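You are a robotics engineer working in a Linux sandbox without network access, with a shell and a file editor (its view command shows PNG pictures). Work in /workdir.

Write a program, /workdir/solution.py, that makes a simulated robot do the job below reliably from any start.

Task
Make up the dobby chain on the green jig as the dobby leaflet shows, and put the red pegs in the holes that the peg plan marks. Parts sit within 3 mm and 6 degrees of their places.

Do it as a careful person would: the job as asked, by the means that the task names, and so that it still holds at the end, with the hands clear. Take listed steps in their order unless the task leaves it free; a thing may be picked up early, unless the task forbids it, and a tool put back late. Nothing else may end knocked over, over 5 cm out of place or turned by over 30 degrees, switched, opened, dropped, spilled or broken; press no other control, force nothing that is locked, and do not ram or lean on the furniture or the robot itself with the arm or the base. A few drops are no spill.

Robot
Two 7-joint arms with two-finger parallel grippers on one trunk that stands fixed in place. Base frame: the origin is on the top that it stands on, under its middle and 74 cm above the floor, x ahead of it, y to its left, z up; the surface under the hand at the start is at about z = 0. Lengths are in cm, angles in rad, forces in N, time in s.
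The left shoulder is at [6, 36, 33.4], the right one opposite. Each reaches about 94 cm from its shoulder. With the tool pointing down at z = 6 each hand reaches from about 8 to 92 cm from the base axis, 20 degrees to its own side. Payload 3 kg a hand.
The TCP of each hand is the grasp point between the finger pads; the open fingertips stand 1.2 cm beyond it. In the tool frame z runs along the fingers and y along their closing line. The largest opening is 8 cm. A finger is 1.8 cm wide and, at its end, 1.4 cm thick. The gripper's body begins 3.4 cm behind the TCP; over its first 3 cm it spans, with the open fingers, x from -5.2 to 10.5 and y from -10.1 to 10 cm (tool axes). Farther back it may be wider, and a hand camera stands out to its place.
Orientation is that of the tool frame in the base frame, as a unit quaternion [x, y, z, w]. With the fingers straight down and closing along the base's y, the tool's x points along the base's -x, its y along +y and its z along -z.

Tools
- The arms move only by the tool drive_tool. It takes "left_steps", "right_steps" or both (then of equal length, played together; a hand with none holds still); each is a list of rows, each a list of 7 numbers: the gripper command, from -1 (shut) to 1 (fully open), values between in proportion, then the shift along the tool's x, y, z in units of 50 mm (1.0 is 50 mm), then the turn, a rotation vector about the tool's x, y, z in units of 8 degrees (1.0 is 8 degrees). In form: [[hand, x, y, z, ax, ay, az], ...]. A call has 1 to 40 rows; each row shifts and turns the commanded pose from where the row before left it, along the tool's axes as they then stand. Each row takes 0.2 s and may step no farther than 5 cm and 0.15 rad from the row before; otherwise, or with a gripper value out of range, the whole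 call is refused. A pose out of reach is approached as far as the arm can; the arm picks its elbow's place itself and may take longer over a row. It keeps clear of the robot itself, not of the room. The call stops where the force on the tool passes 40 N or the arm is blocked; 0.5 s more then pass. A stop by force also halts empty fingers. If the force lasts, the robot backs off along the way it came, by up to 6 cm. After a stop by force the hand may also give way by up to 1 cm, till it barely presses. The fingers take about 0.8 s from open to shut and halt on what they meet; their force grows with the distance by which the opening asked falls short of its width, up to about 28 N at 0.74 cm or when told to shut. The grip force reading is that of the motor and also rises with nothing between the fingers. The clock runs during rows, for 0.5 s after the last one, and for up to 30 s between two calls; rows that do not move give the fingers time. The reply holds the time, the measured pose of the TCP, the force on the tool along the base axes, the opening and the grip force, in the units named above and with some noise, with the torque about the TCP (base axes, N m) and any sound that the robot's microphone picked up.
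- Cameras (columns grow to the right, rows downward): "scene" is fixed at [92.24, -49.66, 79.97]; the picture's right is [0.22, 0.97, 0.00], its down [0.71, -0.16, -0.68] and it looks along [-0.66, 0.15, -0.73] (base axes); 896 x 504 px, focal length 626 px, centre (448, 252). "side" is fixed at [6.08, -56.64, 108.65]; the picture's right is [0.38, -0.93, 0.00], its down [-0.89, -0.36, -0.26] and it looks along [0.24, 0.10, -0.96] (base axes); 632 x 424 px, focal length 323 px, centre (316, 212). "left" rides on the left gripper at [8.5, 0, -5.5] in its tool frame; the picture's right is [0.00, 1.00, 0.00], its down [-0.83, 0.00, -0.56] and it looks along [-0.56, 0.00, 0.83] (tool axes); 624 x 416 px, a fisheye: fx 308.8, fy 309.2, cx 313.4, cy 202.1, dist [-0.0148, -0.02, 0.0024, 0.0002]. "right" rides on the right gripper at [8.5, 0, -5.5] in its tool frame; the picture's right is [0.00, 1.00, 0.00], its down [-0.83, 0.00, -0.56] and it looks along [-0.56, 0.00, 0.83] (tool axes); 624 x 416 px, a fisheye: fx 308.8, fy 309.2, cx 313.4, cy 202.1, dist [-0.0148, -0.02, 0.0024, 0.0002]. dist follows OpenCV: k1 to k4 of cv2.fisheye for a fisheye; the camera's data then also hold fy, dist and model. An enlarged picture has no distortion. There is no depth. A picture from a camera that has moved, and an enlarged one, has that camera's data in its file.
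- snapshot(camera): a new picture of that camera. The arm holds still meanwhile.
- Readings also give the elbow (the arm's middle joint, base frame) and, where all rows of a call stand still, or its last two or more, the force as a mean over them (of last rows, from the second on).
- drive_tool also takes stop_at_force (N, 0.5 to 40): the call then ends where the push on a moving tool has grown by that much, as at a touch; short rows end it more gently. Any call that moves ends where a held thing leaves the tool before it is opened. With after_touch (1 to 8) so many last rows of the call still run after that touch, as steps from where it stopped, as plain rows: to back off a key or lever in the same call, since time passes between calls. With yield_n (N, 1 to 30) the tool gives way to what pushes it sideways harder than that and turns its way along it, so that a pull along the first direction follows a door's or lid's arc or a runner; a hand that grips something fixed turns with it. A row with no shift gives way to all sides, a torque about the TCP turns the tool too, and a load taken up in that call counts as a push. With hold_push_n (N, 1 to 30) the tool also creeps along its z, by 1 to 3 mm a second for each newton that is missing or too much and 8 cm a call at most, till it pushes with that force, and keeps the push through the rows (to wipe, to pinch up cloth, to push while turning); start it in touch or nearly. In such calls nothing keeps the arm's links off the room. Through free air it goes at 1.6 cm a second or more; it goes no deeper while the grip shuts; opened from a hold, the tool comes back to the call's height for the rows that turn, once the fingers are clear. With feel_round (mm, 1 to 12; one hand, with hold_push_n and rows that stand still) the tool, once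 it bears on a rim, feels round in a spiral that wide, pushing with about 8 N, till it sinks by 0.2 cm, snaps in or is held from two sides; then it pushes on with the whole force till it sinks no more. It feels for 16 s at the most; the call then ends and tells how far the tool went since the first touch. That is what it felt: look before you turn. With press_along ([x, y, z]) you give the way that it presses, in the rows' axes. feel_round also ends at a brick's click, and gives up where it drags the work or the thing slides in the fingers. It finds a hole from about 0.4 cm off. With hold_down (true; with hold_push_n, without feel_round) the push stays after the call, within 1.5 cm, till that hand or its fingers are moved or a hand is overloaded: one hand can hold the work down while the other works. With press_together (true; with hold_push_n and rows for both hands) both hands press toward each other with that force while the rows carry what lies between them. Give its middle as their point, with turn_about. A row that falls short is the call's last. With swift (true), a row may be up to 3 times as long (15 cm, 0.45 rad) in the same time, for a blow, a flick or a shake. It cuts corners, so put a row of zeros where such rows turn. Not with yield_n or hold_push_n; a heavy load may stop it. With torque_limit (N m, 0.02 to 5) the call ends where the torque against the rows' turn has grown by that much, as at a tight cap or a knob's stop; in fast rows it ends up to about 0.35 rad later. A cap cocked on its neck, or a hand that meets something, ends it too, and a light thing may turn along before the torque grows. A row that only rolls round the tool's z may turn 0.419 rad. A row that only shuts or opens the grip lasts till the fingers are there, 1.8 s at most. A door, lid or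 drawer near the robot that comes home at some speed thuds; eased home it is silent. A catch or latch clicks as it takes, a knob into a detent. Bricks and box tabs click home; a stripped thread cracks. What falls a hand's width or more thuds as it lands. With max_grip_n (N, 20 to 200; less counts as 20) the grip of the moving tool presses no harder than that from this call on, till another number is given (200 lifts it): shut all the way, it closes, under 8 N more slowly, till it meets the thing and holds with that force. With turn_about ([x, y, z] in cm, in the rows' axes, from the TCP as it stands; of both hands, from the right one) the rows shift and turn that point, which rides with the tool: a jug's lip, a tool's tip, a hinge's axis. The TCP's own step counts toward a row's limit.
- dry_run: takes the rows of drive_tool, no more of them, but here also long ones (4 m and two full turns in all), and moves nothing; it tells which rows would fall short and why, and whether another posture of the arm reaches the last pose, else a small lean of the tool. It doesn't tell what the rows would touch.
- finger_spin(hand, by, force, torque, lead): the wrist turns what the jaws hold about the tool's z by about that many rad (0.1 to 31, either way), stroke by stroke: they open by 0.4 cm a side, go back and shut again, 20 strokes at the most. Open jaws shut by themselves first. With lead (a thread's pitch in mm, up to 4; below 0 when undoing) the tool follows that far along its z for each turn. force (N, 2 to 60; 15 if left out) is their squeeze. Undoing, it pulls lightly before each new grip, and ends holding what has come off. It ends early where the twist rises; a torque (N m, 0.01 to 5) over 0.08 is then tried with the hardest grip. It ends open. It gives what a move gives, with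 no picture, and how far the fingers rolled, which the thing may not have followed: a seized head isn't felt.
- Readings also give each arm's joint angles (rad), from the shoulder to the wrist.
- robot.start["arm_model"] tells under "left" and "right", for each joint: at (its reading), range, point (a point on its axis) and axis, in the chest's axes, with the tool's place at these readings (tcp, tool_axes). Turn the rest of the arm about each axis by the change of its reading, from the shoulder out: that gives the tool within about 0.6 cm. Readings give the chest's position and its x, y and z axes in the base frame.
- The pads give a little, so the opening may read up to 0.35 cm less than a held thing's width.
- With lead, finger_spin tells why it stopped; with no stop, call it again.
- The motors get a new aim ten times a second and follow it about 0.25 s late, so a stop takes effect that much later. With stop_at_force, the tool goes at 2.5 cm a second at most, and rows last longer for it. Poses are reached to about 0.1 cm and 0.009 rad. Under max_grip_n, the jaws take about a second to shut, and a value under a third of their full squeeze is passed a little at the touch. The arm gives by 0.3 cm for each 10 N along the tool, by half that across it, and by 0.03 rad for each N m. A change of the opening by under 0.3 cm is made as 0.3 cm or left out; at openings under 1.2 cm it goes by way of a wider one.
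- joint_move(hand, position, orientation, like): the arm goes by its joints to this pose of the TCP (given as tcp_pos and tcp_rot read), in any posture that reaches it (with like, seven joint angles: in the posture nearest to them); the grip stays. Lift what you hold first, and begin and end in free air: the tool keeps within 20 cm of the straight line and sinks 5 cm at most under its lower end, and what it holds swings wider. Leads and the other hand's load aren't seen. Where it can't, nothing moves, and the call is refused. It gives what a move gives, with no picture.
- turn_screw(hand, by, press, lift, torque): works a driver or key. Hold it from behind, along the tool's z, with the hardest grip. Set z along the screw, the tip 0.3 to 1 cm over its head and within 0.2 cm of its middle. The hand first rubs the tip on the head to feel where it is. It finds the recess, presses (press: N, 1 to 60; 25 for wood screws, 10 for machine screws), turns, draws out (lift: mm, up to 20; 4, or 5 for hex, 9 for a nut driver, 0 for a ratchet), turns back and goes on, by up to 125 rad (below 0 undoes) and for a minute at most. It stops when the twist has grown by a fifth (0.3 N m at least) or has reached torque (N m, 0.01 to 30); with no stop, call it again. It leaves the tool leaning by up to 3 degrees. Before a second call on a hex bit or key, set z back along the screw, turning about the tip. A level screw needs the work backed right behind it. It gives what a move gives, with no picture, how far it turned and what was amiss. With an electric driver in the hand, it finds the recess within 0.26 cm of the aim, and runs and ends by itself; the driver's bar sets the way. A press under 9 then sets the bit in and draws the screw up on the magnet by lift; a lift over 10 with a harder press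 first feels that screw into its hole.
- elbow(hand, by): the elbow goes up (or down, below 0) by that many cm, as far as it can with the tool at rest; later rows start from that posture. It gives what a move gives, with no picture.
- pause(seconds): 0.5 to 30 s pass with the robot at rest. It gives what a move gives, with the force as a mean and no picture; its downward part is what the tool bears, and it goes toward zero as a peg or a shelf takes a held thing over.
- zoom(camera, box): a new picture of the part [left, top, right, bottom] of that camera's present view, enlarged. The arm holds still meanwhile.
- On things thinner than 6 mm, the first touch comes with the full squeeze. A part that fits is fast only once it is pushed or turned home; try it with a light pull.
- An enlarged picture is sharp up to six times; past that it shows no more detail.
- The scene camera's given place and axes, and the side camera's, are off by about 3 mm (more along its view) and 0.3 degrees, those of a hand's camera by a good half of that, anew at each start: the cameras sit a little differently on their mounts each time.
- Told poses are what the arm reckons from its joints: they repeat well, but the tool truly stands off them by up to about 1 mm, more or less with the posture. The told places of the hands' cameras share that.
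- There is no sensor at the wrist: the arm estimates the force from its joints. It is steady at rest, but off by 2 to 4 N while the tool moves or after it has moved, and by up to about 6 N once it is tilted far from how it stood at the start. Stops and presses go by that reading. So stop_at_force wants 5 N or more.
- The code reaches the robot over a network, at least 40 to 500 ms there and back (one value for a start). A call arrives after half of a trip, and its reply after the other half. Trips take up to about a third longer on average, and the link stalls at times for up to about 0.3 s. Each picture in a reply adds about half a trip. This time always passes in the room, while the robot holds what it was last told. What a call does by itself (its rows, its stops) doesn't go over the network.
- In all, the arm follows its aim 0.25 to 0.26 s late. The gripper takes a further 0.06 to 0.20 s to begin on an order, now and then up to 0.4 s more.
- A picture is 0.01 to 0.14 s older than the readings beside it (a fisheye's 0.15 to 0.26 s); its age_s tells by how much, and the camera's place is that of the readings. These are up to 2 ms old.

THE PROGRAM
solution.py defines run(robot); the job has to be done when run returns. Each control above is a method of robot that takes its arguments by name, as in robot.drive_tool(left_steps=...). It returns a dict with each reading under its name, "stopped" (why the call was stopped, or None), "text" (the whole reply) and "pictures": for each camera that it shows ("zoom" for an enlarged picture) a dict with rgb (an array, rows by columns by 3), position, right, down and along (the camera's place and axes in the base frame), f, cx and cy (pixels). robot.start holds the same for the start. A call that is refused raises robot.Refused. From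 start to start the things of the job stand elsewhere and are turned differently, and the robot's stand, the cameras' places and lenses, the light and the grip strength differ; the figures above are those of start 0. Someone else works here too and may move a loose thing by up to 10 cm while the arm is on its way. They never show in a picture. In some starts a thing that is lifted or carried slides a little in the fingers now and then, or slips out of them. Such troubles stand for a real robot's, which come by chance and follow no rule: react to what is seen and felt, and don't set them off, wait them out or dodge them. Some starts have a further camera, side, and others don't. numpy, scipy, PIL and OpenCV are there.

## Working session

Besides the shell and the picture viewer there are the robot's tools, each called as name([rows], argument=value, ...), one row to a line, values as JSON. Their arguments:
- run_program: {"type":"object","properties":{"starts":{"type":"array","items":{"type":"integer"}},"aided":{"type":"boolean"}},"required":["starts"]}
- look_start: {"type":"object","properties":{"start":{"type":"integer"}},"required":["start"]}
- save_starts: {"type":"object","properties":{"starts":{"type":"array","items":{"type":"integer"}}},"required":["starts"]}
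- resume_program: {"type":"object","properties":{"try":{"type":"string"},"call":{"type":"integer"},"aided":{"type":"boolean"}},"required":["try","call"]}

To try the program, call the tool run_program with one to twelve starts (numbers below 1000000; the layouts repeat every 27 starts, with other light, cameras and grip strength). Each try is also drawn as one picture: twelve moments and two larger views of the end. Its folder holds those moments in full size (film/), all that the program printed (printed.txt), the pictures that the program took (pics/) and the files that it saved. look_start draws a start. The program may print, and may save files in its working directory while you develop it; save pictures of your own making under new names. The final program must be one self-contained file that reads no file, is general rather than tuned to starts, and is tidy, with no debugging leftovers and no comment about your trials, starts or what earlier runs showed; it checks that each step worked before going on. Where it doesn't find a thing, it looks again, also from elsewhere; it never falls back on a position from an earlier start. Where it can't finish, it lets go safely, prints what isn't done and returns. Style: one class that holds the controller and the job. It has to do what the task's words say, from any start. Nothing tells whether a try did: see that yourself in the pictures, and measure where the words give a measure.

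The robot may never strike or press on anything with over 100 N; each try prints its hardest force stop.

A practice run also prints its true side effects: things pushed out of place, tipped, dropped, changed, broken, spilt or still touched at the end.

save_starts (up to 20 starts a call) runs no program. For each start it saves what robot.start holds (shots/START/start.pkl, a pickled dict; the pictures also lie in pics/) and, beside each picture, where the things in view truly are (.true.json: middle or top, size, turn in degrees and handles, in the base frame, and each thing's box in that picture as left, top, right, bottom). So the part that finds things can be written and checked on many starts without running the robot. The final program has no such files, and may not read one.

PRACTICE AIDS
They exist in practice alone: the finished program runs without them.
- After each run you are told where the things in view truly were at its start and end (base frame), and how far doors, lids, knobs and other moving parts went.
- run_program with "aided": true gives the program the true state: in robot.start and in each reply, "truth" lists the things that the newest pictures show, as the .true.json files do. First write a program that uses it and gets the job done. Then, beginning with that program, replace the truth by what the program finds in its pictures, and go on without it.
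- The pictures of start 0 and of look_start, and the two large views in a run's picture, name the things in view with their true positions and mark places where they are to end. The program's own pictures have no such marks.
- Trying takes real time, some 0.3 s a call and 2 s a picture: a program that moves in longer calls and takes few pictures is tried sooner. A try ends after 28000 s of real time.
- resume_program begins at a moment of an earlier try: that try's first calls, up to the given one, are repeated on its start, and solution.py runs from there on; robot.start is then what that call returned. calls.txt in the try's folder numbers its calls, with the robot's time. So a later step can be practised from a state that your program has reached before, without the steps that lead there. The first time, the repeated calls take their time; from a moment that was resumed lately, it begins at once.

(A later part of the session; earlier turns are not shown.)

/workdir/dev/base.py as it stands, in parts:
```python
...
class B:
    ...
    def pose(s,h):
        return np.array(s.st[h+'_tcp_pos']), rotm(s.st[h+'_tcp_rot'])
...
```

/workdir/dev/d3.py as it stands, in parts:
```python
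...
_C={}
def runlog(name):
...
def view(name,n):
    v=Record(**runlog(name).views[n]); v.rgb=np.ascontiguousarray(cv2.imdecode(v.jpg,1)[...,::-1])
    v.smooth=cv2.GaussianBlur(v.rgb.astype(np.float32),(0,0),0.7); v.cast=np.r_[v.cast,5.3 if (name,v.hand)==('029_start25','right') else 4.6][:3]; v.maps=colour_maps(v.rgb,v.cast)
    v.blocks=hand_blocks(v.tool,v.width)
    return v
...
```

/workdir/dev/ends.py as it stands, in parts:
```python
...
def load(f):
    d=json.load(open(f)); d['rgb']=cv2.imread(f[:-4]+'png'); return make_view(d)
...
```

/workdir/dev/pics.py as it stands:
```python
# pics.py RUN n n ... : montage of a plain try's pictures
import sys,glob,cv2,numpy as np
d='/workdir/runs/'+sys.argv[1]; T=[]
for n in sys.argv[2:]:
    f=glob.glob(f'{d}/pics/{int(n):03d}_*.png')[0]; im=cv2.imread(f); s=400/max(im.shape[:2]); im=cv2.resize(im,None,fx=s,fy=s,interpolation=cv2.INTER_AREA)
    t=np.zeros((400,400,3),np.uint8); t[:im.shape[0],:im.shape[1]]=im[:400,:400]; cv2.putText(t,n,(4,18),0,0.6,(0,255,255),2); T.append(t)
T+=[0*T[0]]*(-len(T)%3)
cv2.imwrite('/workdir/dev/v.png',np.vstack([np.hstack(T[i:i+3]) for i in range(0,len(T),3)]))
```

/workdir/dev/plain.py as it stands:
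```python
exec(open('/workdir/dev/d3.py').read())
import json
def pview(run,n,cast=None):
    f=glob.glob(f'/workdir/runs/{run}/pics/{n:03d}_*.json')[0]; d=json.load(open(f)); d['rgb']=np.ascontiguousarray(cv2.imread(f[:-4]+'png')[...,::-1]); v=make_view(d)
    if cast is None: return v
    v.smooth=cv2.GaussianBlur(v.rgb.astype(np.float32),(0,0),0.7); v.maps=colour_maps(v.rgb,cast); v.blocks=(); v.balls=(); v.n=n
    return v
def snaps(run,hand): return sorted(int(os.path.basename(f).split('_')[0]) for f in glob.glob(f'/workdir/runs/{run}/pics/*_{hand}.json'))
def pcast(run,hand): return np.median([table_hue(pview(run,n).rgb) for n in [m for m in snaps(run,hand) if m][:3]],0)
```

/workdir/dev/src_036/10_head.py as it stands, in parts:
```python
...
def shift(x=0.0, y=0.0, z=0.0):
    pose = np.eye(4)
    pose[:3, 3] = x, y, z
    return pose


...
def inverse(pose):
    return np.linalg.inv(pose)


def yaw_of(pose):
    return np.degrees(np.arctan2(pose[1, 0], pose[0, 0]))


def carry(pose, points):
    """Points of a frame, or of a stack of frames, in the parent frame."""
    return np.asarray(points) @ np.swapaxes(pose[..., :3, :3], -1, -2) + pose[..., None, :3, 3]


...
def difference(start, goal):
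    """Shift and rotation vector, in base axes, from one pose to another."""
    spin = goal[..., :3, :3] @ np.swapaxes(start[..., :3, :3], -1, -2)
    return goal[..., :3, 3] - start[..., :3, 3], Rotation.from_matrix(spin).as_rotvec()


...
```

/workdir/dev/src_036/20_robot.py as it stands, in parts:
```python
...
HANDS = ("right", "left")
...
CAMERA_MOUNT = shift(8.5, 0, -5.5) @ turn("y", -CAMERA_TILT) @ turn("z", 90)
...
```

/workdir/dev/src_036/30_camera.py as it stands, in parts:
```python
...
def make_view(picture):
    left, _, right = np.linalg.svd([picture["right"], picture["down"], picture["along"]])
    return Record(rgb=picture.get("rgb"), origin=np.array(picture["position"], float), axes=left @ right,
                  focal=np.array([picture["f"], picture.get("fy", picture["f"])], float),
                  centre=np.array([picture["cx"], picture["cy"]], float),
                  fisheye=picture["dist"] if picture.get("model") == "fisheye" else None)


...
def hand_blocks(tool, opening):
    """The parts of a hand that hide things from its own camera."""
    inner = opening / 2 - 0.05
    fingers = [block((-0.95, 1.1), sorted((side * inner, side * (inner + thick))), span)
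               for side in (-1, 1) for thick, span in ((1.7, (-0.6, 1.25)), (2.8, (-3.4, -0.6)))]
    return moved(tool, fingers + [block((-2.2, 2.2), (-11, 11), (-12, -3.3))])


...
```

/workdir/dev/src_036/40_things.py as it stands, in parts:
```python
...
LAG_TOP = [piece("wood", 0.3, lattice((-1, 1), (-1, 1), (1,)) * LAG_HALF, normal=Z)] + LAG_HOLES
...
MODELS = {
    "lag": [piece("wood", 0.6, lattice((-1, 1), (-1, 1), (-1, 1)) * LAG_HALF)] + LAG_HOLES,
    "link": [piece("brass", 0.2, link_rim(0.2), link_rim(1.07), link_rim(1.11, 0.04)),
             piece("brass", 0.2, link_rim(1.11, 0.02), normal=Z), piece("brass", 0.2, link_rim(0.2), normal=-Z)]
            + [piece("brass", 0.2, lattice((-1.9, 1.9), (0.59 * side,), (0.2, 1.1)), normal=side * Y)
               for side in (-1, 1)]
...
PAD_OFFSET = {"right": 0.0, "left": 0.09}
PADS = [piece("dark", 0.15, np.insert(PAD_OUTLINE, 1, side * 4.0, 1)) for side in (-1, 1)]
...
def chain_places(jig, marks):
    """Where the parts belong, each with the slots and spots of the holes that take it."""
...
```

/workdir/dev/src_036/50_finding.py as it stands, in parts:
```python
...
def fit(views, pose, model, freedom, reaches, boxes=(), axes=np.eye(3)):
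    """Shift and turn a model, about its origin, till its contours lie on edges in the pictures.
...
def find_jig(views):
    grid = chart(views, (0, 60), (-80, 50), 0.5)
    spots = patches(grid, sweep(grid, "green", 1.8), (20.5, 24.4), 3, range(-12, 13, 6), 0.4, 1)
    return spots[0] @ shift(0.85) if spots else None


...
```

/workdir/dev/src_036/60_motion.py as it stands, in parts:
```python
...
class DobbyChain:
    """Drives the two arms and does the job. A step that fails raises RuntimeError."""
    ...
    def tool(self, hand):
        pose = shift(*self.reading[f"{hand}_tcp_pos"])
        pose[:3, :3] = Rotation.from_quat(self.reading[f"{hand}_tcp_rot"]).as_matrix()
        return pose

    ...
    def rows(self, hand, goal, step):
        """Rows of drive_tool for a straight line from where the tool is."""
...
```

View /workdir/dev/v.png

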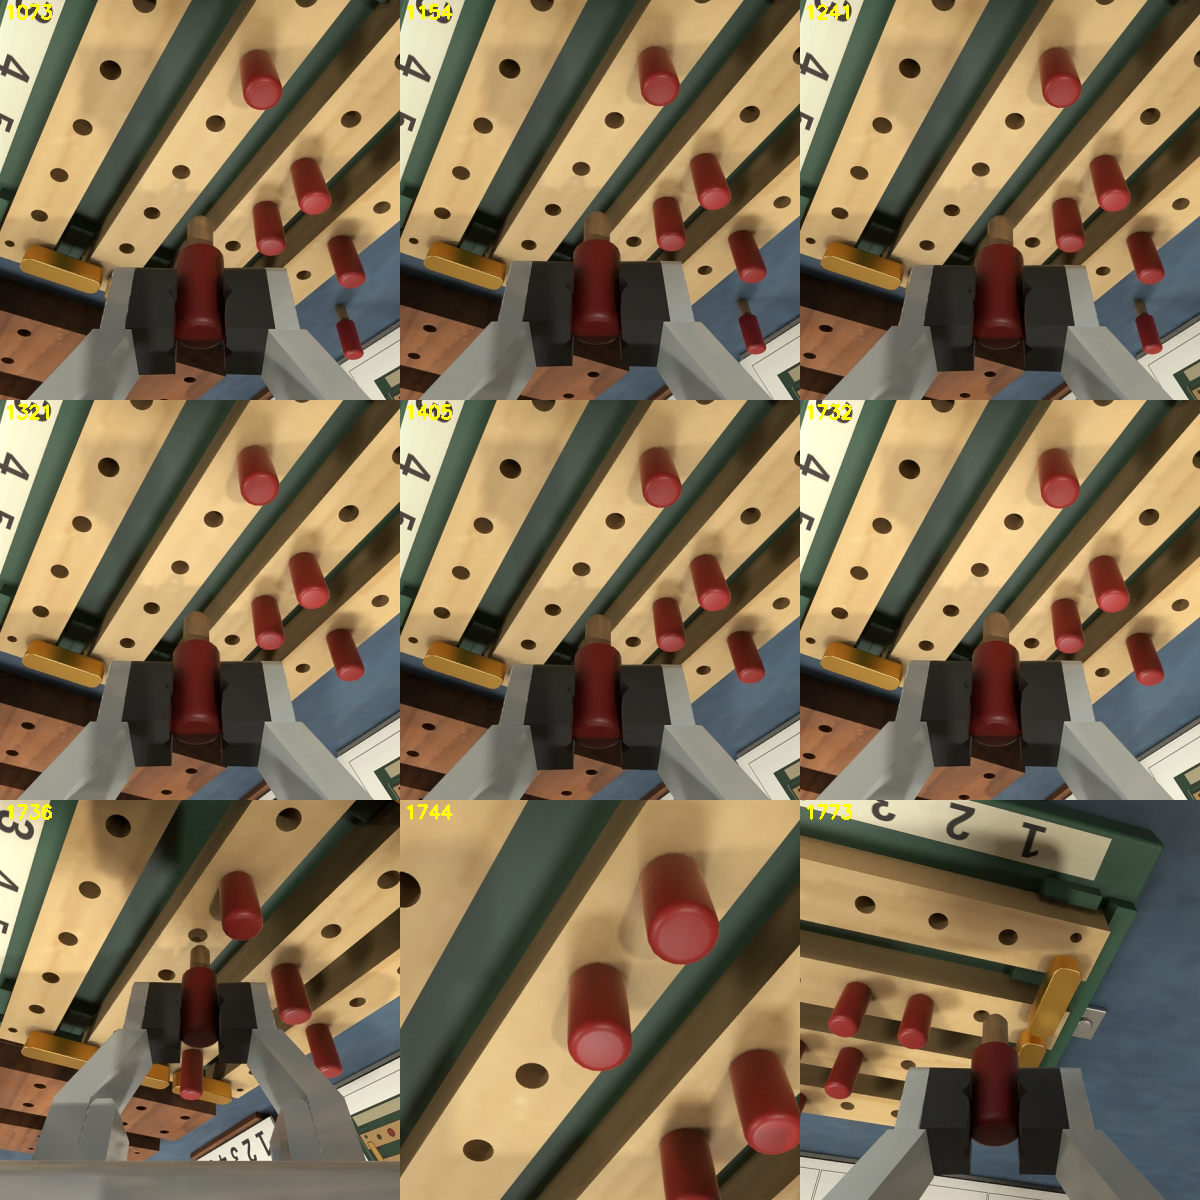

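```bash
cd /workdir && cat dev/d3.py && cat > dev/r3.py <<'E'
exec(open('/workdir/dev/plain.py').read())
np.set_printoptions(precision=2,suppress=True,linewidth=200)
run='039_start135'
casts={h:pcast(run,h) for h in HANDS}; print(casts)
jig=shift(33.5,-33)
places=chain_places(jig,np.zeros((4,6),bool))
for n in (1073,1154,1241,1732,1736):
  for h in ('right',):
    v=pview(run,n,casts[h])
    for p in places[:3]:
        f=fit([v],p.pose,LAG_TOP,(0.2,0.2,0.1,0,0,0.4),(0.5,0.2,0.08),())
        g=fit([v],p.pose,LAG_TOP,(0.5,0.5,0.5,3,3,2),(1.0,0.5,0.2,0.08),())
        print(n,h,f'{f.quality:.2f}',f.count,f.pose[:3,3]-p.pose[:3,3],f'  free {g.quality:.2f}',g.pose[:3,3]-p.pose[:3,3],np.degrees(difference(p.pose,g.pose)[1]))
E
python3 dev/r3.py
```

```text
exec(open('/workdir/dev/data.py').read())
exec(''.join(open(f).read() for f in sorted(glob.glob('/workdir/src/[6-8]*.py'))))
_C={}
def runlog(name):
    if name not in _C:
        f=open(f'/workdir/runs/{name}/views.pkl','rb'); L=Record(views={},fits=[],states=[])
        while True:
            try: k,d=pickle.load(f)
            except Exception: break
            if k=='view': L.views[d['n']]=d
            elif k=='fit': L.fits.append(Record(**d))
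            else: L.states.append(d)
        _C[name]=L
    return _C[name]
def view(name,n):
    v=Record(**runlog(name).views[n]); v.rgb=np.ascontiguousarray(cv2.imdecode(v.jpg,1)[...,::-1])
    v.smooth=cv2.GaussianBlur(v.rgb.astype(np.float32),(0,0),0.7); v.cast=np.r_[v.cast,5.3 if (name,v.hand)==('029_start25','right') else 4.6][:3]; v.maps=colour_maps(v.rgb,v.cast)
    v.blocks=hand_blocks(v.tool,v.width)
    return v
def restore(name,n):
    d=[s for s in runlog(name).states if s['n']<=n][-1]; c=DobbyChain(Record(start=d['reading'])); vars(c).update(d); return c
def draw(v,pose,model,im=None,col=(0,255,255),sc=1,boxes=()):
    if im is None: im=cv2.resize(v.rgb,None,fx=sc,fy=sc,interpolation=cv2.INTER_CUBIC)
    P,N,O=outline(v,pose,model,boxes)
    for a,b in (project(v,P)+.5)*sc-.5: cv2.circle(im,(int(round(a*8)),int(round(b*8))),8,col,-1,cv2.LINE_AA,3)
    return im
def model_of(n): return LAG_TOP if n=='top' else PADS if n=='pads' else MODELS[n]
def crop(im,c,r):
    im=cv2.copyMakeBorder(im,r,r,r,r,cv2.BORDER_CONSTANT); x,y=np.clip(np.round(c).astype(int),0,np.array(im.shape[1::-1])-2*r); return im[y:y+2*r,x:x+2*r]
{'right': array([-0.16, -0.11,  4.75], dtype=float32), 'left': array([-0.12, -0.09,  4.42], dtype=float32)}
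1073 right 0.72 133 [0.04 0.29 0.05]   free 0.74 [0.04 0.33 0.12] [ 0.29 -0.24 -0.15]
1073 right 0.46 161 [0.05 0.27 0.1 ]   free 0.48 [0.06 0.28 0.11] [ 0.15 -1.03 -0.17]
1073 right 0.25 160 [0.05 0.28 0.13]   free 0.26 [0.05 0.29 0.15] [ 0.16 -0.82 -0.14]
1154 right 0.72 135 [0.05 0.29 0.06]   free 0.74 [0.05 0.33 0.12] [ 0.3  -0.15 -0.14]
1154 right 0.45 158 [0.07 0.28 0.1 ]   free 0.46 [0.07 0.28 0.12] [ 0.14 -1.06 -0.16]
1154 right 0.25 160 [0.07 0.28 0.13]   free 0.27 [0.08 0.28 0.14] [ 0.04 -0.91 -0.21]
1241 right 0.72 132 [0.04 0.29 0.07]   free 0.74 [0.04 0.33 0.13] [ 0.28 -0.29 -0.14]
1241 right 0.46 159 [0.06 0.28 0.11]   free 0.47 [0.06 0.28 0.12] [ 0.09 -1.08 -0.19]
1241 right 0.25 160 [0.06 0.28 0.14]   free 0.27 [0.05 0.29 0.16] [ 0.17 -0.81 -0.12]
1732 right 0.72 133 [0.01 0.29 0.05]   free 0.74 [0.02 0.33 0.11] [ 0.3  -0.26 -0.16]
1732 right 0.46 160 [0.03 0.27 0.09]   free 0.47 [0.03 0.28 0.11] [ 0.16 -1.03 -0.19]
1732 right 0.25 160 [0.03 0.27 0.12]   free 0.27 [0.02 0.29 0.15] [ 0.24 -0.81 -0.12]
1736 right 0.71 122 [-0.06  0.32  0.04]   free 0.75 [-0.06  0.37  0.1 ] [ 0.34 -0.14 -0.13]
1736 right 0.29 150 [-0.06  0.32  0.1 ]   free 0.30 [-0.05  0.34  0.11] [ 0.27 -0.56 -0.2 ]
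1736 right 0.21 152 [-0.04  0.31  0.11]   free 0.23 [-0.23  0.29  0.29] [-2.23 -0.48 -2.69]
```

```bash
cd /workdir && ls runs/039_start135/pics/*.json | sed 's/.*\///' | sort -n | head -24 | tr '\n' ' '; cat runs/039_start135/pics/037_zoom.json; sed -n 1,126p src/30_camera.py
```

```text
000_left.json 000_right.json 000_scene.json 000_side.json 004_left.json 008_left.json 011_left.json 019_right.json 023_right.json 026_right.json 030_right.json 034_right.json 037_zoom.json 041_right.json 044_right.json 048_right.json 052_right.json 055_right.json 060_right.json 064_right.json 068_right.json 071_right.json 075_right.json 080_right.json {"position": [33.34, -33.52, 31.78], "right": [-0.0007, 1.0, 0.0006], "down": [1.0, 0.0007, -0.0015], "along": [-0.0015, 0.0006, -1.0], "f": 504.4, "cx": 312.9, "cy": 310.8, "age_s": 0.219}# ---------------------------------------------------------------- cameras

def make_view(picture):
    left, _, right = np.linalg.svd([picture["right"], picture["down"], picture["along"]])
    return Record(rgb=picture.get("rgb"), origin=np.array(picture["position"], float), axes=left @ right,
                  focal=np.array([picture["f"], picture.get("fy", picture["f"])], float),
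                  centre=np.array([picture["cx"], picture["cy"]], float),
                  fisheye=picture["dist"] if picture.get("model") == "fisheye" else None)


def bend(view, angle):
    return 1 + sum(k * angle ** (2 * n + 2) for n, k in enumerate(view.fisheye))


def project(view, points):
    """Pixels of points; those behind the camera fall far outside the picture."""
    local = (points - view.origin) @ view.axes.T
    if view.fisheye is None:
        flat = local[..., :2] / np.maximum(local[..., 2:], 1e-3)
    else:
        off_axis = np.hypot(local[..., :1], local[..., 1:2]) + 1e-9
        angle = np.arctan2(off_axis, local[..., 2:])
        flat = local[..., :2] / off_axis * angle * bend(view, np.minimum(angle, 1.3))
    return flat * view.focal + view.centre


def hidden(origin, points, boxes=(), balls=()):
    """Which points lie behind a box or a ball, seen from the origin."""
    way = points - origin
    length = np.linalg.norm(way, axis=-1)
    blocked = np.zeros(length.shape, bool)
    for b in boxes:
        start = (origin - b.pose[:3, 3]) @ b.pose[:3, :3]
        step = way @ b.pose[:3, :3] + 1e-9
        half = b.half + b.rounding
        first, second = (-half - start) / step, (half - start) / step
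        enter, leave = np.minimum(first, second).max(-1), np.maximum(first, second).min(-1)
        blocked |= (enter < leave) & (leave > 0) & (enter < 1 - 0.15 / length)
    for *centre, radius in balls:
        share = np.clip(way @ (centre - origin) / length ** 2, 0, 1)
        blocked |= np.linalg.norm(origin + share[..., None] * way - centre, axis=-1) < radius
    return blocked


def camera_poses(point, distance, leans, sides=range(0, 360, 45)):
    """Tool poses from which the hand's camera looks at a point, the easiest first.

    The camera leans away from the plumb line by one of leans, toward one of the bearings in sides.
    """
    poses = []
    for lean, side, yaw in product(leans, sides, range(-150, 181, 30)):
        if lean or side == sides[0]:
            attitude = turn("z", side) @ turn("y", lean) @ turn("z", yaw - side) @ DOWN
            camera = shift(*point) @ attitude @ turn("z", 90) @ shift(z=-distance)
            tool = camera @ inverse(CAMERA_MOUNT)
            poses.append((lean + 0.15 * abs(yaw) + 20 * tool[2, 2], tool))
    return [tool for _, tool in sorted(poses, key=lambda entry: entry[0])]


def hand_blocks(tool, opening):
    """The parts of a hand that hide things from its own camera."""
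    inner = opening / 2 - 0.05
    fingers = [block((-0.95, 1.1), sorted((side * inner, side * (inner + thick))), span)
               for side in (-1, 1) for thick, span in ((1.7, (-0.6, 1.25)), (2.8, (-3.4, -0.6)))]
    return moved(tool, fingers + [block((-2.2, 2.2), (-11, 11), (-12, -3.3))])


def in_picture(view, pixels, border=3):
    height, width = view.rgb.shape[:2]
    inside = np.all((pixels > border) & (pixels < (width - 1 - border, height - 1 - border)), -1)
    if view.fisheye is not None:
        inside &= np.linalg.norm(pixels - view.centre, axis=-1) < 0.48 * width
    return inside


def visible(view, points, boxes=()):
    seen = in_picture(view, project(view, points))
    seen[seen] = ~hidden(view.origin, points[seen], [*view.blocks, *boxes], view.balls)
    return seen


def sample(image, pixels):
    pixels = np.clip(pixels, -1e4, 1e4).astype(np.float32)
    return cv2.remap(image, pixels[..., 0], pixels[..., 1], cv2.INTER_LINEAR,
                     borderMode=cv2.BORDER_REPLICATE)


def ramp(value, low, high):
    return np.clip((value - low) / (high - low), 0, 1)


def hues(rgb):
    """Log ratios red to green and green to blue, and the log of green."""
    logs = np.log(cv2.GaussianBlur(rgb.astype(np.float32), (0, 0), 0.8) + 8)
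    return logs[..., 0] - logs[..., 1], logs[..., 1] - logs[..., 2], logs[..., 1]


def table_hue(rgb):
    """The hue and brightness of the blue table top, which tell a camera's colour cast and exposure."""
    red, yellow, light = hues(rgb)
    bluish = (yellow < np.percentile(yellow, 25)) & (red < 0.1) & (light > 3.5) & (rgb[..., 2] < 250)
    return np.median(red[bluish]), np.median(yellow[bluish]), np.median(light[bluish])


def colour_maps(rgb, cast):
    """How much each pixel looks like each material, from 0 to 1."""
    red, yellow, light = hues(rgb)
    red, yellow = red - cast[0], yellow - cast[1]
    lead = yellow - red
    wood = ramp(red, 0.08, 0.16) * ramp(yellow, 0.28, 0.36) * ramp(lead, 0.0, 0.07) * ramp(lead, 0.36, 0.27)
    # Where the whole picture is overexposed, wood and paper burn out; otherwise only glints on brass do.
    burnt = ramp(cast[2], 4.85, 5.1) * ramp(light, 5.45, 5.53)
    wood = np.maximum(wood, burnt * ramp(red, 0.04, 0.1) * ramp(lead, 0.36, 0.27))
    glare = ramp(light, 5.3, 5.42) * ramp(red, 0.04, 0.1) * (1 - wood)
    return {
        "red": ramp(lead, -0.2, -0.5),
        "brass": np.maximum(ramp(lead, 0.22, 0.36) * ramp(red, 0.03, 0.12), glare),
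        "wood": wood,
        "brown": ramp(lead, 0.07, 0.01) * ramp(lead, -0.35, -0.2) * ramp(yellow, 0.18, 0.28),
        "green": ramp(yellow, 0.12, 0.22) * ramp(red, 0.1, 0.02),
        "pale": (ramp(yellow, 0.04, 0.1) * ramp(red, 0.0, 0.06) * ramp(light, 4.7, 4.95)
                 * np.maximum(ramp(lead, -0.1, 0), burnt)),
        "warm": ramp(red + yellow, 0.05, 0.3),
        "dark": ramp(light, 5.4, 3.2)}
```

```bash
cd /workdir && cat > dev/r4.py <<'E'
exec(open('/workdir/dev/plain.py').read())
np.set_printoptions(precision=2,suppress=True,linewidth=200)
def rig(run,n,cast,err,width=8.0):
    v=pview(run,n,cast); return v
run=sys.argv[1]
casts={h:pcast(run,h) for h in HANDS}
def tool_of(v):
    cam=np.eye(4); cam[:3,:3]=v.axes.T; cam[:3,3]=v.origin
    return cam@inverse(CAMERA_MOUNT)
errs={}
for h in HANDS:
    V=[pview(run,n,casts[h]) for n in [m for m in snaps(run,h) if m][:3]]
    for v in V:
        t=tool_of(v); v.origin,v.axes=carry(inverse(t),[v.origin])[0],v.axes@t[:3,:3]
    p=fit(V,np.eye(4),PADS,(0.3,0.3,0.3,0,0,0),(0.6,0.25,0.12)); errs[h]=p.pose[:3,3]-PAD_OFFSET[h]*X; print(h,p.quality,errs[h])
def full(n,h,like=None,width=8.0):
    v=pview(run,n,casts[h]); t=tool_of(pview(run,like or n)); v.origin=v.origin-t[:3,:3]@errs[h]; v.blocks=hand_blocks(t,width); return v
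if __name__=='__main__' and run=='039_start135':
    rough=find_jig([full(30,'right')]); print(rough[:3,3])
    V=[full(34,'right'),full(37,'right',34)]
    f=fit(V,rough,MODELS['jig'],(1,1,0,0,0,3),(1.5,0.5,0.2)); print(f.quality,f.pose[:3,3],yaw_of(f.pose))
    places=chain_places(f.pose,np.zeros((4,6),bool))
    for n in (1073,1154,1241,1732,1736):
        v=pview(run,n,casts['right'])
        for p in places[:3]:
            g=fit([v],p.pose,LAG_TOP,(0.2,0.2,0.1,0,0,0.4),(0.5,0.2,0.08),())
            print(n,f'{g.quality:.2f}',g.count,g.pose[:3,3]-p.pose[:3,3])
E
python3 dev/r4.py 039_start135; grep -n "CAMERA_MOUNT" src/*.py | head -3
```

```text
right 0.52097659708418 [ 0.15 -0.06 -0.07]
left 0.4835700788457276 [-0.26 -0.03  0.32]
[ 33.35 -33.5    0.  ]
0.5973801731072633 [ 33.2  -33.29   0.  ] -0.19187635942750406
1073 0.72 133 [0.34 0.55 0.05]
1073 0.46 162 [0.35 0.55 0.1 ]
1073 0.24 160 [0.35 0.57 0.13]
1154 0.72 135 [0.36 0.55 0.06]
1154 0.46 159 [0.37 0.55 0.1 ]
1154 0.17 162 [0.39 0.54 0.12]
1241 0.72 132 [0.34 0.55 0.07]
1241 0.46 160 [0.36 0.55 0.11]
1241 0.12 173 [-0.48 -0.07 -0.04]
1732 0.72 133 [0.32 0.55 0.05]
1732 0.46 160 [0.33 0.55 0.09]
1732 0.11 164 [0.3  0.15 0.17]
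1736 0.71 122 [0.24 0.58 0.04]
1736 0.11 149 [-0.2  -0.   -0.05]
1736 0.10 153 [0.27 0.24 0.09]
src/20_robot.py:19:CAMERA_MOUNT = shift(8.5, 0, -5.5) @ turn("y", -CAMERA_TILT) @ turn("z", 90)
src/30_camera.py:55:            tool = camera @ inverse(CAMERA_MOUNT)
src/65_seeing.py:9:        lens, camera = make_view(self.lens[hand]), self.tool(hand) @ CAMERA_MOUNT
```

save_starts(starts=[135])

```text
shots/135: start.pkl, pics/000_scene.true.json, pics/000_right.true.json, pics/000_left.true.json, pics/000_side.true.json
```

```bash
cd /workdir && cat dev/short.py; cat dev/dbg.py | head -80; sed -n 1,40p src/20_robot.py
```

```text
_deliver = DobbyChain.deliver
def deliver(self, hand):
    _deliver(self, hand)
    if STOP(self): raise KeyboardInterrupt
DobbyChain.deliver = deliver
STOP = lambda self: True
_run = run
def run(robot):
    try: _run(robot)
    except KeyboardInterrupt: print("stopped early", DBG.n)


# ================================================================ development add-on
import pickle, time, traceback
np.set_printoptions(precision=2, suppress=True, linewidth=200)
DBG = Record(n=0, out=None, views=None, truth={}, me=None, shots=0, deep=0, stops=[])


def log(*a):
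    print(f"[{DBG.n}]", *a, file=DBG.out, flush=True)


def brief(pose):
    return f"{pose[:3, 3]} z{pose[:3, 2]} yaw{np.degrees(np.arctan2(pose[1, 0], pose[0, 0])):.1f}"


_call = DobbyChain.call
def call(self, control, **arguments):
    DBG.n += 1
    try:
        r = _call(self, control, **arguments)
    except self.robot.Refused as e:
        log("!! refused", control, e, np.array(arguments.get("like", [])), self.posture(arguments.get("hand", "right"))); raise
    hand = arguments.get("hand") or arguments.get("camera") or ("left" if "left_steps" in arguments else "right")
    if control in ("drive_tool", "joint_move"):
        extra = {k: v for k, v in arguments.items() if k in ("stop_at_force", "feel_round")}
        log("   ", control[:5], hand, len(arguments.get(hand + "_steps", [])), extra or "", np.array(r[hand + "_tcp_pos"]), "w", r[hand + "_width"],
            "F", np.array(r[hand + "_contact_force"]), "t", r["time"], r["stopped"] or "")
        if "short" in r["text"]:
            log("!! short", r["text"][r["text"].index("short") - 40:][:200])
        if r["stopped"] and not extra:
            DBG.stops.append((DBG.n, r["stopped"][:50]))
    if control in ("zoom", "snapshot"):
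        DBG.truth = r.get("truth", [])
    return r
DobbyChain.call = call

_develop = DobbyChain.develop
def develop(self, hand, view, tool):
    view = _develop(self, hand, view, tool)
    view.n = DBG.n
    d = {k: v for k, v in vars(view).items() if k not in ("maps", "smooth", "rgb")}
    d.update(hand=hand, tool=tool, cast=self.cast[hand], truth=DBG.truth, width=self.width(hand), error=self.camera_error[hand], load=self.load[hand],
             jpg=cv2.imencode(".jpg", view.rgb[..., ::-1], [cv2.IMWRITE_JPEG_QUALITY, 96, cv2.IMWRITE_JPEG_SAMPLING_FACTOR, cv2.IMWRITE_JPEG_SAMPLING_FACTOR_444])[1])
    pickle.dump(("view", d), DBG.views); DBG.views.flush()
    return view
DobbyChain.develop = develop

NAMES = {"lag": "dobby lag", "link": "brass link", "peg": "dobby peg"}
def versus(kind, pose):
    near = [t for t in DBG.truth if t["name"] == NAMES[kind] and np.linalg.norm(np.array(t["centre"]) - pose[:3, 3]) < 2]
    t = min(near, key=lambda t: np.linalg.norm(np.array(t["centre"]) - pose[:3, 3]), default=None)
    return "" if t is None else f"| err {pose[:3, 3] - t['centre']} tyaw {t.get('yaw')} ttilt {t.get('tilt')}"

_fit = fit
def fit(views, pose, model, freedom, reaches, boxes=(), axes=np.eye(3)):
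    r = _fit(views, pose, model, freedom, reaches, boxes, axes)
    if not DBG.deep:
        name = next((k for k, m in MODELS.items() if m is model), "top" if model is LAG_TOP else "pads")
        way, spin = difference(pose, r.pose)
        log("  fit", name, f"q{r.quality:.2f} n{r.count} moved", way, np.degrees(spin), versus(name, r.pose) if name in NAMES else "")
        pickle.dump(("fit", dict(n=DBG.n, views=[getattr(v, "n", -1) for v in views], name=name, pose=pose, freedom=freedom, reaches=reaches, boxes=boxes, axes=axes, result=r.pose)), DBG.views)
    return r

def wrap(name, before=None, after=None, deep=False):
    inner = getattr(DobbyChain, name)
    def outer(self, *a, **k):
        log(name, before(self, *a) if before else "")
        t = time.process_time(); DBG.deep += deep
        try:
            r = inner(self, *a, **k)
        except RuntimeError as e:
            log("!!", name, e); raise
        finally:
            DBG.deep -= deep
        if after:
            log(name, f"done {time.process_time() - t:.1f}s", after(self, r, *a))
        return r
    setattr(DobbyChain, name, outer)

# ---------------------------------------------------------------- the robot

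HANDS = ("right", "left")
OTHER = {"right": "left", "left": "right"}
MIRROR = {"right": np.eye(4), "left": np.diag([1.0, -1, 1, 1])}
DOWN = np.diag([-1.0, 1, -1, 1])
ARM_BASE = shift(6, -36, 0.1)
# Modified Denavit-Hartenberg rows (a, d, alpha) of the right arm; the left is its mirror image.
DH = ((0, 33.3, 0), (0, 0, -90), (0, 31.6, 90), (8.25, 0, 90), (-8.25, 38.4, -90), (0, 0, 90),
      (8.8, 0, 90))
JOINT_FRAMES = [turn("x", alpha) @ shift(a, 0, d) for a, d, alpha in DH]
JOINT_SIGN = np.array([1, 1, 1, -1, 1, -1, 1.0])
JOINT_ZERO = np.array([0, 0, 0, 0, 0, np.pi, 0])
JOINT_RANGE = np.array([[-2.862, -1.727, -2.862, 0.105, -2.862, -0.575, -3.647],
                        [2.862, 1.727, 2.862, 3.036, 2.862, 3.124, 2.076]])
FLANGE_TO_TOOL = shift(z=20.7) @ turn("z", 180)
PARKED = np.array([-1.5, -0.4, 0, 2.4, 0, 1.1, -1.5])
CAMERA_TILT = 34.2
CAMERA_MOUNT = shift(8.5, 0, -5.5) @ turn("y", -CAMERA_TILT) @ turn("z", 90)
FINGER_TIP = 1.2
PADS_TO_TOOL = shift(z=0.9 - FINGER_TIP)

# The arm's links as balls: link, centre in that link's frame, radius.
ARM_BALLS = np.array([
    (0, 0, 0, 3, 7.3), (0, 0, 0, 9, 6.2), (0, -6, 0, 4, 8.0), (0, -12, 0, 3, 7.0),
    (1, 0, 0, -17, 5.7), (1, 0, -1, -12, 5.7), (1, 0, -4, -6, 5.3), (1, 0, -7.5, 0, 5.7),
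    (1, 0, -3, 0, 5.7), (2, 0, 0, 3, 5.7), (2, 0, 0, 7.5, 5.7), (2, 0, -6, 4, 5.3),
    (2, 0, -12, 1, 5.7), (2, 0, -17, 0, 5.7), (3, 0, 0, -10, 5.7), (3, 2, 1, -6, 5.5),
    (3, 8.25, 6, 0, 5.5), (3, 8.25, 2, 0, 5.5), (3, 5, 4, -3, 5.3), (4, 0, 0, 2, 5.5),
    (4, 0, 0, 6, 5.5), (4, -4, 3, 4, 5.3), (4, -8.25, 9.5, 0, 5.7), (4, -7, 6, 1, 5.5),
    (5, 0, 0, -22, 5.7), (5, 0, 3, -18, 5.0), (5, 0, 7, -14, 3.8), (5, 0, 8.5, -10, 3.5),
    (5, 0, 9, -6, 3.8), (5, 0, 8, 0, 5.0), (5, 0, 5, 0, 5.0), (6, 0, 0, 1, 4.8),
    (6, 4.5, 0, 1, 5.0), (6, 8.8, 4, 0, 5.2), (6, 8.8, -1, 0, 4.6)])
ARM_LINK, ARM_RADIUS = ARM_BALLS[:, 0].astype(int), ARM_BALLS[:, 4]
SHOULDER = (ARM_LINK == 1) & (ARM_BALLS[:, 3] > -10)
# The gripper's body, wrist and camera in the tool frame.
PALM_BALLS = np.vstack([
    balls_at(lattice((-1, 1), np.linspace(-9.2, 9.2, 15), (-4.4,)), 1.05),
    balls_at(lattice((0,), np.linspace(-8.2, 8.2, 9), (-6.5, -9.5)), 2.25),
    balls_at(lattice((-4.4,), (-0.8, 0.8), (-5.3, -7.5)), 1.0),
```

```bash
cd /workdir && python3 - <<'E'
exec(open('/workdir/dev/plain.py').read())
np.set_printoptions(precision=3,suppress=True,linewidth=200)
s=pickle.load(open('shots/135/start.pkl','rb'))
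c=DobbyChain(Record(start=s))
for h in HANDS:
    v=make_view(s['pictures'][h]); cam=np.eye(4); cam[:3,:3]=v.axes.T; cam[:3,3]=v.origin
    m=inverse(c.tool(h))@cam; print(h,m[:3,3],np.degrees(difference(CAMERA_MOUNT,m)[1]))
t=json.load(open('shots/135/pics/000_scene.true.json'))
t=t if isinstance(t,list) else t.get('things',t)
for x in t:
    if 'jig' in str(x.get('name')): print(x)
E
```

```text
right [ 8.521 -0.004 -5.483] [ 0.119 -0.024  0.045]
left [ 8.53  0.06 -5.55] [ 0.11  -0.045  0.017]
```

```bash
cd /workdir && python3 -c "
import json
for c in ('scene','side'):
    t=json.load(open(f'shots/135/pics/000_{c}.true.json')); print(str(t)[:1500]); print()
"; python3 dev/pics.py 039_start135 30 34 37
```

```text
{'time_s': 0.0, 'things': [{'name': 'dobby lag', 'centre': [30.5, -15.0, 0.9], 'size': [21.6, 2.6, 1.8], 'yaw': 3.0, 'tilt': 0, 'foot_top_z': [0.0, 1.8], 'box': [527, 225, 595, 328]}, {'name': 'dobby lag', 'centre': [29.1, -8.2, 0.9], 'size': [21.6, 2.6, 1.8], 'yaw': 3.0, 'tilt': 0, 'foot_top_z': [0.0, 1.8], 'box': [559, 214, 632, 313]}, {'name': 'dobby lag', 'centre': [37.7, -3.0, 0.9], 'size': [21.6, 2.6, 1.8], 'yaw': 0.0, 'tilt': 0, 'foot_top_z': [0.0, 1.8], 'box': [608, 241, 686, 350]}, {'name': 'dobby lag', 'centre': [19.4, 4.1, 0.9], 'size': [21.6, 2.6, 1.8], 'yaw': 10.0, 'tilt': 0, 'foot_top_z': [0.0, 1.8], 'box': [595, 172, 680, 255]}, {'name': 'brass link', 'centre': [19.9, -67.0, 1.1], 'size': [1.2, 4.0, 2.2], 'yaw': -160.0, 'tilt': 0, 'foot_top_z': [0.0, 2.2], 'box': [224, 272, 249, 291]}, {'name': 'brass link', 'centre': [20.1, -42.8, 1.1], 'size': [1.2, 4.0, 2.2], 'yaw': -33.0, 'tilt': 0, 'foot_top_z': [0.0, 2.2], 'box': [371, 249, 395, 263]}, {'name': 'brass link', 'centre': [46.6, -66.7, 1.1], 'size': [1.2, 4.0, 2.2], 'yaw': 80.0, 'tilt': 0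, 'foot_top_z': [0.0, 2.2], 'box': [234, 409, 248, 441]}, {'name': 'brass link', 'centre': [17.7, -51.8, 1.1], 'size': [1.2, 4.0, 2.2], 'yaw': 53.0, 'tilt': 0, 'foot_top_z': [0.0, 2.2], 'box': [320, 245, 336, 268]}, {'name': 'brass link', 'centre': [14.9, -64.7, 1.1], 'size': [1.2, 4.0, 2.2], 'yaw': -19.0, 'tilt': 0, 'foot_top_z': [0.0, 2.2], 'box': [238, 251, 262, 264]}, {'name': 'brass link', 'centre': [28.3, -77.2, 1.1], '

{'time_s': 0.0, 'things': [{'name': 'dobby lag', 'centre': [30.5, -15.0, 0.9], 'size': [21.6, 2.6, 1.8], 'yaw': 3.0, 'tilt': 0, 'foot_top_z': [0.0, 1.8], 'box': [265, 203, 360, 222]}, {'name': 'dobby lag', 'centre': [29.1, -8.2, 0.9], 'size': [21.6, 2.6, 1.8], 'yaw': 3.0, 'tilt': 0, 'foot_top_z': [0.0, 1.8], 'box': [253, 196, 344, 214]}, {'name': 'dobby lag', 'centre': [37.7, -3.0, 0.9], 'size': [21.6, 2.6, 1.8], 'yaw': 0.0, 'tilt': 0, 'foot_top_z': [0.0, 1.8], 'box': [285, 190, 371, 201]}, {'name': 'dobby lag', 'centre': [19.4, 4.1, 0.9], 'size': [21.6, 2.6, 1.8], 'yaw': 10.0, 'tilt': 0, 'foot_top_z': [0.0, 1.8], 'box': [238, 186, 292, 202]}, {'name': 'brass link', 'centre': [19.9, -67.0, 1.1], 'size': [1.2, 4.0, 2.2], 'yaw': -160.0, 'tilt': 0, 'foot_top_z': [0.0, 2.2], 'box': [325, 310, 349, 336]}, {'name': 'brass link', 'centre': [20.1, -42.8, 1.1], 'size': [1.2, 4.0, 2.2], 'yaw': -33.0, 'tilt': 0, 'foot_top_z': [0.0, 2.2], 'box': [289, 249, 302, 268]}, {'name': 'brass link', 'centre': [46.6, -66.7, 1.1], 'size': [1.2, 4.0, 2.2], 'yaw': 80.0, 'tilt': 0, 'foot_top_z': [0.0, 2.2], 'box': [500, 290, 529, 306]}, {'name': 'brass link', 'centre': [17.7, -51.8, 1.1], 'size': [1.2, 4.0, 2.2], 'yaw': 53.0, 'tilt': 0, 'foot_top_z': [0.0, 2.2], 'box': [282, 272, 307, 289]}, {'name': 'brass link', 'centre': [14.9, -64.7, 1.1], 'size': [1.2, 4.0, 2.2], 'yaw':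 -19.0, 'tilt': 0, 'foot_top_z': [0.0, 2.2], 'box': [289, 307, 301, 334]}, {'name': 'brass link', 'centre': [28.3, -77.2, 1.1], '
```

View /workdir/dev/v.png

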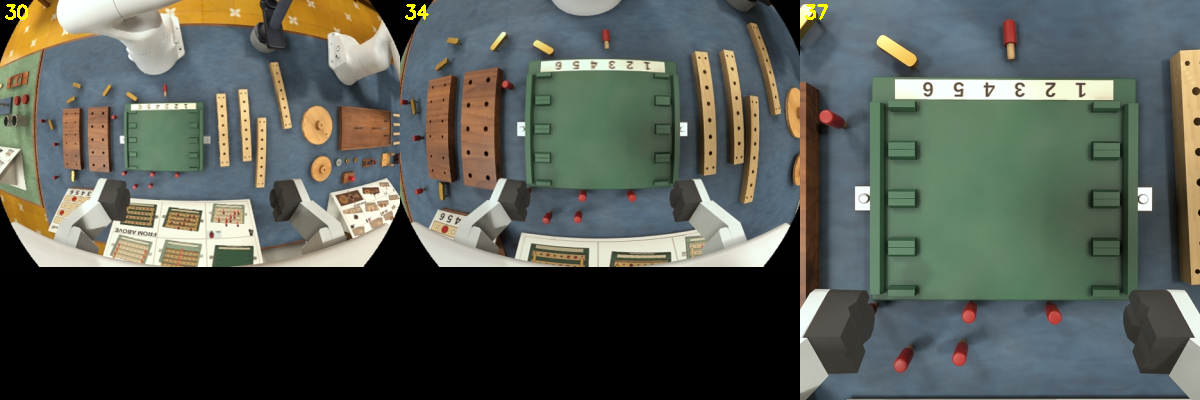

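```bash
cd /workdir && python3 -c "
import json
t=json.load(open(f'shots/135/pics/000_scene.true.json'))
for x in t['things']:
    if x['name'] not in ('dobby lag','brass link','dobby peg'): print(x['name'],x['centre'],x.get('size'),x.get('yaw'))
print([k for k in t])
" | head -20; cat > dev/r5.py <<'E'
exec(open('/workdir/dev/d3.py').read())
np.set_printoptions(precision=2,suppress=True,linewidth=200)
for name in sorted(os.path.basename(d) for d in glob.glob('/workdir/runs/03[3-6]_start*')):
    if not os.path.exists(f'/workdir/runs/{name}/views.pkl'): continue
    L=runlog(name)
    J=[f for f in L.fits if f.name=='jig']
    if not J: continue
    T=[f for f in L.fits if f.name=='top']
    d=np.array([f.result[:2,3]-f.pose[:2,3] for f in T])
    print(name,J[-1].result[:2,3],'sight shifts max',np.abs(d).max(0) if len(d) else '', 'n',len(d))
    _C.clear()
E
python3 dev/r5.py
```

```text
['time_s', 'things']
033_start40 [33.52  7.05] sight shifts max [0.19 0.16] n 52
033_start45 [ 33.38 -23.01] sight shifts max  n 0
033_start50 [33.57  1.92] sight shifts max [0.13 0.18] n 44
033_start54 [ 33.41 -33.13] sight shifts max [0.17 0.14] n 44
033_start89 [33.43  6.88] sight shifts max [0.19 0.22] n 44
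033_start93 [33.43  1.9 ] sight shifts max  n 0
034_start2010 [33.43  1.89] sight shifts max [0.15 0.26] n 44
034_start2016 [ 33.47 -23.07] sight shifts max [0.18 0.21] n 44
035_start2026 [33.44  6.86] sight shifts max [0.31 0.24] n 44
035_start2027 [33.49  6.97] sight shifts max [0.12 0.12] n 44
035_start2028 [28.42 12.01] sight shifts max [0.2  0.19] n 42
035_start2029 [ 33.5  -33.14] sight shifts max [0.19 0.27] n 44
035_start2030 [33.47 12.2 ] sight shifts max [0.13 0.21] n 44
035_start2031 [33.48  7.04] sight shifts max [0.09 0.13] n 44
035_start2032 [33.6   7.18] sight shifts max [0.13 0.28] n 44
035_start2033 [33.44  6.98] sight shifts max [0.25 0.12] n 44
035_start2034 [ 33.53 -32.93] sight shifts max [0.15 0.13] n 48
035_start2035 [33.36  6.8 ] sight shifts max [0.17 0.28] n 44
035_start2036 [ 33.5  -43.07] sight shifts max [0.1 0.1] n 44
035_start2039 [33.53 -3.02] sight shifts max [0.08 0.15] n 44
036_start2028 [28.43 11.99] sight shifts max [0.21 0.16] n 44
036_start2040 [33.43  6.85] sight shifts max [0.14 0.25] n 44
036_start2041 [ 33.45 -33.01] sight shifts max [0.13 0.1 ] n 44
036_start2042 [33.37 -3.1 ] sight shifts max [0.11 0.19] n 44
036_start2044 [28.47  6.92] sight shifts max [0.09 0.23] n 44
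036_start2045 [33.43  6.88] sight shifts max [0.11 0.27] n 44
036_start2046 [33.4   7.03] sight shifts max [0.2  0.15] n 44
036_start2047 [33.42  6.86] sight shifts max [0.1 0.3] n 44
036_start2049 [33.54  6.91] sight shifts max [0.15 0.13] n 44
036_start2050 [33.63  6.83] sight shifts max [0.19 0.32] n 50
036_start2051 [33.51  7.07] sight shifts max [0.09 0.18] n 44
036_start2052 [ 33.48 -33.22] sight shifts max [0.15 0.35] n 44
```

```bash
cd /workdir && cat > dev/r6.py <<'E'
exec(open('/workdir/dev/d3.py').read())
np.set_printoptions(precision=2,suppress=True,linewidth=200)
from multiprocessing import Pool
VAR={'now':((0.2,0.2,0.1,0,0,0.4),(0.5,0.2,0.08)),'w1':((0.25,0.25,0.1,0,0,0.4),(0.8,0.4,0.2,0.08)),'w2':((0.3,0.3,0.1,0,0,0.4),(0.9,0.4,0.2,0.08)),'w3':((0.3,0.3,0.1,0,0,0.4),(0.7,0.3,0.15,0.08))}
def one(name):
    cv2.setNumThreads(1); L=runlog(name); rows=[]; rng=np.random.default_rng(1)
    for f in L.fits:
        if f.name!='top': continue
        v=[view(name,n) for n in f.views]; base=fit(v,f.pose,LAG_TOP,*VAR['now'],f.boxes)
        if base.quality<0.35 or base.count<=20: continue
        a=rng.uniform(0,2*np.pi); row=[]
        for r in (None,0.45,0.65):
            P=f.pose.copy()
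            if r: P[:2,3]=base.pose[:2,3]+r*np.array([np.cos(a),np.sin(a)])
            for k in VAR:
                g=fit(v,P,LAG_TOP,*VAR[k],f.boxes); row.append((np.linalg.norm((g.pose-base.pose)[:2,3]),g.quality,g.count))
        rows.append(row)
    _C.clear(); return rows
if __name__=='__main__':
    names=sorted(os.path.basename(d) for d in glob.glob('/workdir/runs/036_start*'))
    with Pool(4) as p: R=np.array(sum(p.map(one,names),[]))
    print(R.shape); i=0
    for r in (None,0.45,0.65):
        for k in VAR:
            d,q,c=R[:,i].T; i+=1
            print(r,k,'accepted %.3f'%(q>0.35).mean(),'alarm %.3f'%((q<0.2)&(c>40)).mean(),'accepted wrong>0.1 %.3f >0.2 %.3f'%(((q>0.35)&(d>0.1)).mean(),((q>0.35)&(d>0.2)).mean()),'max %.2f'%d[q>0.35].max())
E
nproc; time OMP_NUM_THREADS=1 python3 dev/r6.py
```

```text
2
(528, 12, 3)
None now accepted 1.000 alarm 0.000 accepted wrong>0.1 0.000 >0.2 0.000 max 0.00
None w1 accepted 0.996 alarm 0.000 accepted wrong>0.1 0.000 >0.2 0.000 max 0.01
None w2 accepted 0.998 alarm 0.000 accepted wrong>0.1 0.000 >0.2 0.000 max 0.02
None w3 accepted 0.994 alarm 0.000 accepted wrong>0.1 0.000 >0.2 0.000 max 0.02
0.45 now accepted 0.972 alarm 0.004 accepted wrong>0.1 0.009 >0.2 0.004 max 0.32
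0.45 w1 accepted 0.983 alarm 0.000 accepted wrong>0.1 0.002 >0.2 0.002 max 0.32
0.45 w2 accepted 0.983 alarm 0.000 accepted wrong>0.1 0.002 >0.2 0.002 max 0.50
0.45 w3 accepted 0.985 alarm 0.000 accepted wrong>0.1 0.000 >0.2 0.000 max 0.06
0.65 now accepted 0.335 alarm 0.354 accepted wrong>0.1 0.038 >0.2 0.021 max 0.74
0.65 w1 accepted 0.943 alarm 0.008 accepted wrong>0.1 0.009 >0.2 0.004 max 0.33
0.65 w2 accepted 0.953 alarm 0.004 accepted wrong>0.1 0.004 >0.2 0.004 max 0.32
0.65 w3 accepted 0.947 alarm 0.009 accepted wrong>0.1 0.004 >0.2 0.004 max 0.33
real	2m56.735s
user	5m30.603s
sys	0m2.842s
```

```bash
cd /workdir && cat dev/sub.py; sed -n 1,113p src/10_head.py; grep -n "camera_poses\|LINK_FLIP" src/*.py dev/dbg.py
```

```text
def sub(p,*pairs):
    p='/workdir/src/'+p; s=open(p).read()
    for a,b in zip(pairs[::2],pairs[1::2]):
        assert a in s,(p,a)
        s=s.replace(a,b)
    open(p,'w').write(s)
"""Make up the dobby chain on the green jig and peg it as the peg plan shows.

Lengths are in cm and poses are 4x4 matrices in the base frame.
"""
from itertools import product
from types import SimpleNamespace as Record

import cv2
import numpy as np
from scipy import ndimage
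from scipy.spatial import ConvexHull
from scipy.spatial.distance import cdist
from scipy.spatial.transform import Rotation


# ---------------------------------------------------------------- geometry

X, Y, Z = np.eye(3)


def shift(x=0.0, y=0.0, z=0.0):
    pose = np.eye(4)
    pose[:3, 3] = x, y, z
    return pose


def turn(axis, degrees):
    i, j = {"x": (1, 2), "y": (2, 0), "z": (0, 1)}[axis]
    pose = np.eye(4)
    pose[i, i] = pose[j, j] = np.cos(np.radians(degrees))
    pose[j, i] = np.sin(np.radians(degrees))
    pose[i, j] = -pose[j, i]
    return pose


def inverse(pose):
    return np.linalg.inv(pose)


def yaw_of(pose):
    return np.degrees(np.arctan2(pose[1, 0], pose[0, 0]))


def carry(pose, points):
    """Points of a frame, or of a stack of frames, in the parent frame."""
    return np.asarray(points) @ np.swapaxes(pose[..., :3, :3], -1, -2) + pose[..., None, :3, 3]


def unit(vectors):
    return vectors / np.maximum(np.linalg.norm(vectors, axis=-1, keepdims=True), 1e-9)


def difference(start, goal):
    """Shift and rotation vector, in base axes, from one pose to another."""
    spin = goal[..., :3, :3] @ np.swapaxes(start[..., :3, :3], -1, -2)
    return goal[..., :3, 3] - start[..., :3, 3], Rotation.from_matrix(spin).as_rotvec()


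def between(start, goal, count):
    """Evenly spaced poses from start to goal, both included."""
    way, spin = difference(start, goal)
    share = np.linspace(0, 1, count)[:, None]
    poses = np.tile(start, (count, 1, 1))
    poses[:, :3, 3] += share * way
    poses[:, :3, :3] = Rotation.from_rotvec(share * spin).as_matrix() @ start[:3, :3]
    return poses


def lattice(*axes):
    return np.array(list(product(*axes)), float)


def box(pose, half, rounding=0.0):
    return Record(pose=pose, half=np.array(half, float) - rounding, rounding=rounding)


def block(xs, ys, zs, rounding=0.0):
    """A box along the axes, given by its limits."""
    limits = np.array([xs, ys, zs], float)
    return box(shift(*limits.mean(1)), np.ptp(limits, axis=1) / 2, rounding)


def moved(pose, boxes):
    return [Record(pose=pose @ b.pose, half=b.half, rounding=b.rounding) for b in boxes]


def box_distance(points, boxes, reach=np.inf):
    """Signed distance of each point to the nearest box; boxes beyond reach may be left out."""
    flat = points.reshape(-1, 3)
    low, high = flat.min(0, initial=np.inf), flat.max(0, initial=-np.inf)
    nearest = np.full(len(flat), 1e3)
    for b in boxes:
        axes, centre = b.pose[:3, :3], b.pose[:3, 3]
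        extent = np.abs(axes) @ b.half + b.rounding + reach
        if np.all(centre + extent > low) and np.all(centre - extent < high):
            over = np.abs((flat - centre) @ axes) - b.half
            outside = np.maximum(over, 0)
            distance = np.sqrt(np.einsum("ij,ij->i", outside, outside))
            inside = distance == 0
            distance[inside] = over[inside].max(1)
            np.minimum(nearest, distance - b.rounding, out=nearest)
    return nearest.reshape(points.shape[:-1])


def clearance(poses, balls, boxes):
    """For each pose of a body made of balls (x, y, z, radius), its least distance to the boxes."""
    return (box_distance(carry(poses, balls[..., :3]), boxes, 8.0) - balls[..., 3]).min(-1)


def balls_at(points, radius):
    return np.c_[points, np.full(len(points), radius)]


src/30_camera.py:45:def camera_poses(point, distance, leans, sides=range(0, 360, 45)):
src/40_things.py:81:LINK_FLIP = shift(z=1.3) @ turn("x", 180)
src/40_things.py:82:LOOK_ALIKES = {"lag": [shift(1.4 * n) for n in range(-6, 7) if n], "link": [LINK_FLIP], "peg": []}
src/50_finding.py:202:        lead = pin_evidence(views, found.pose, boxes) - pin_evidence(views, found.pose @ LINK_FLIP, boxes)
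src/65_seeing.py:33:        tools = camera_poses(point, distance, leans, sides)
```

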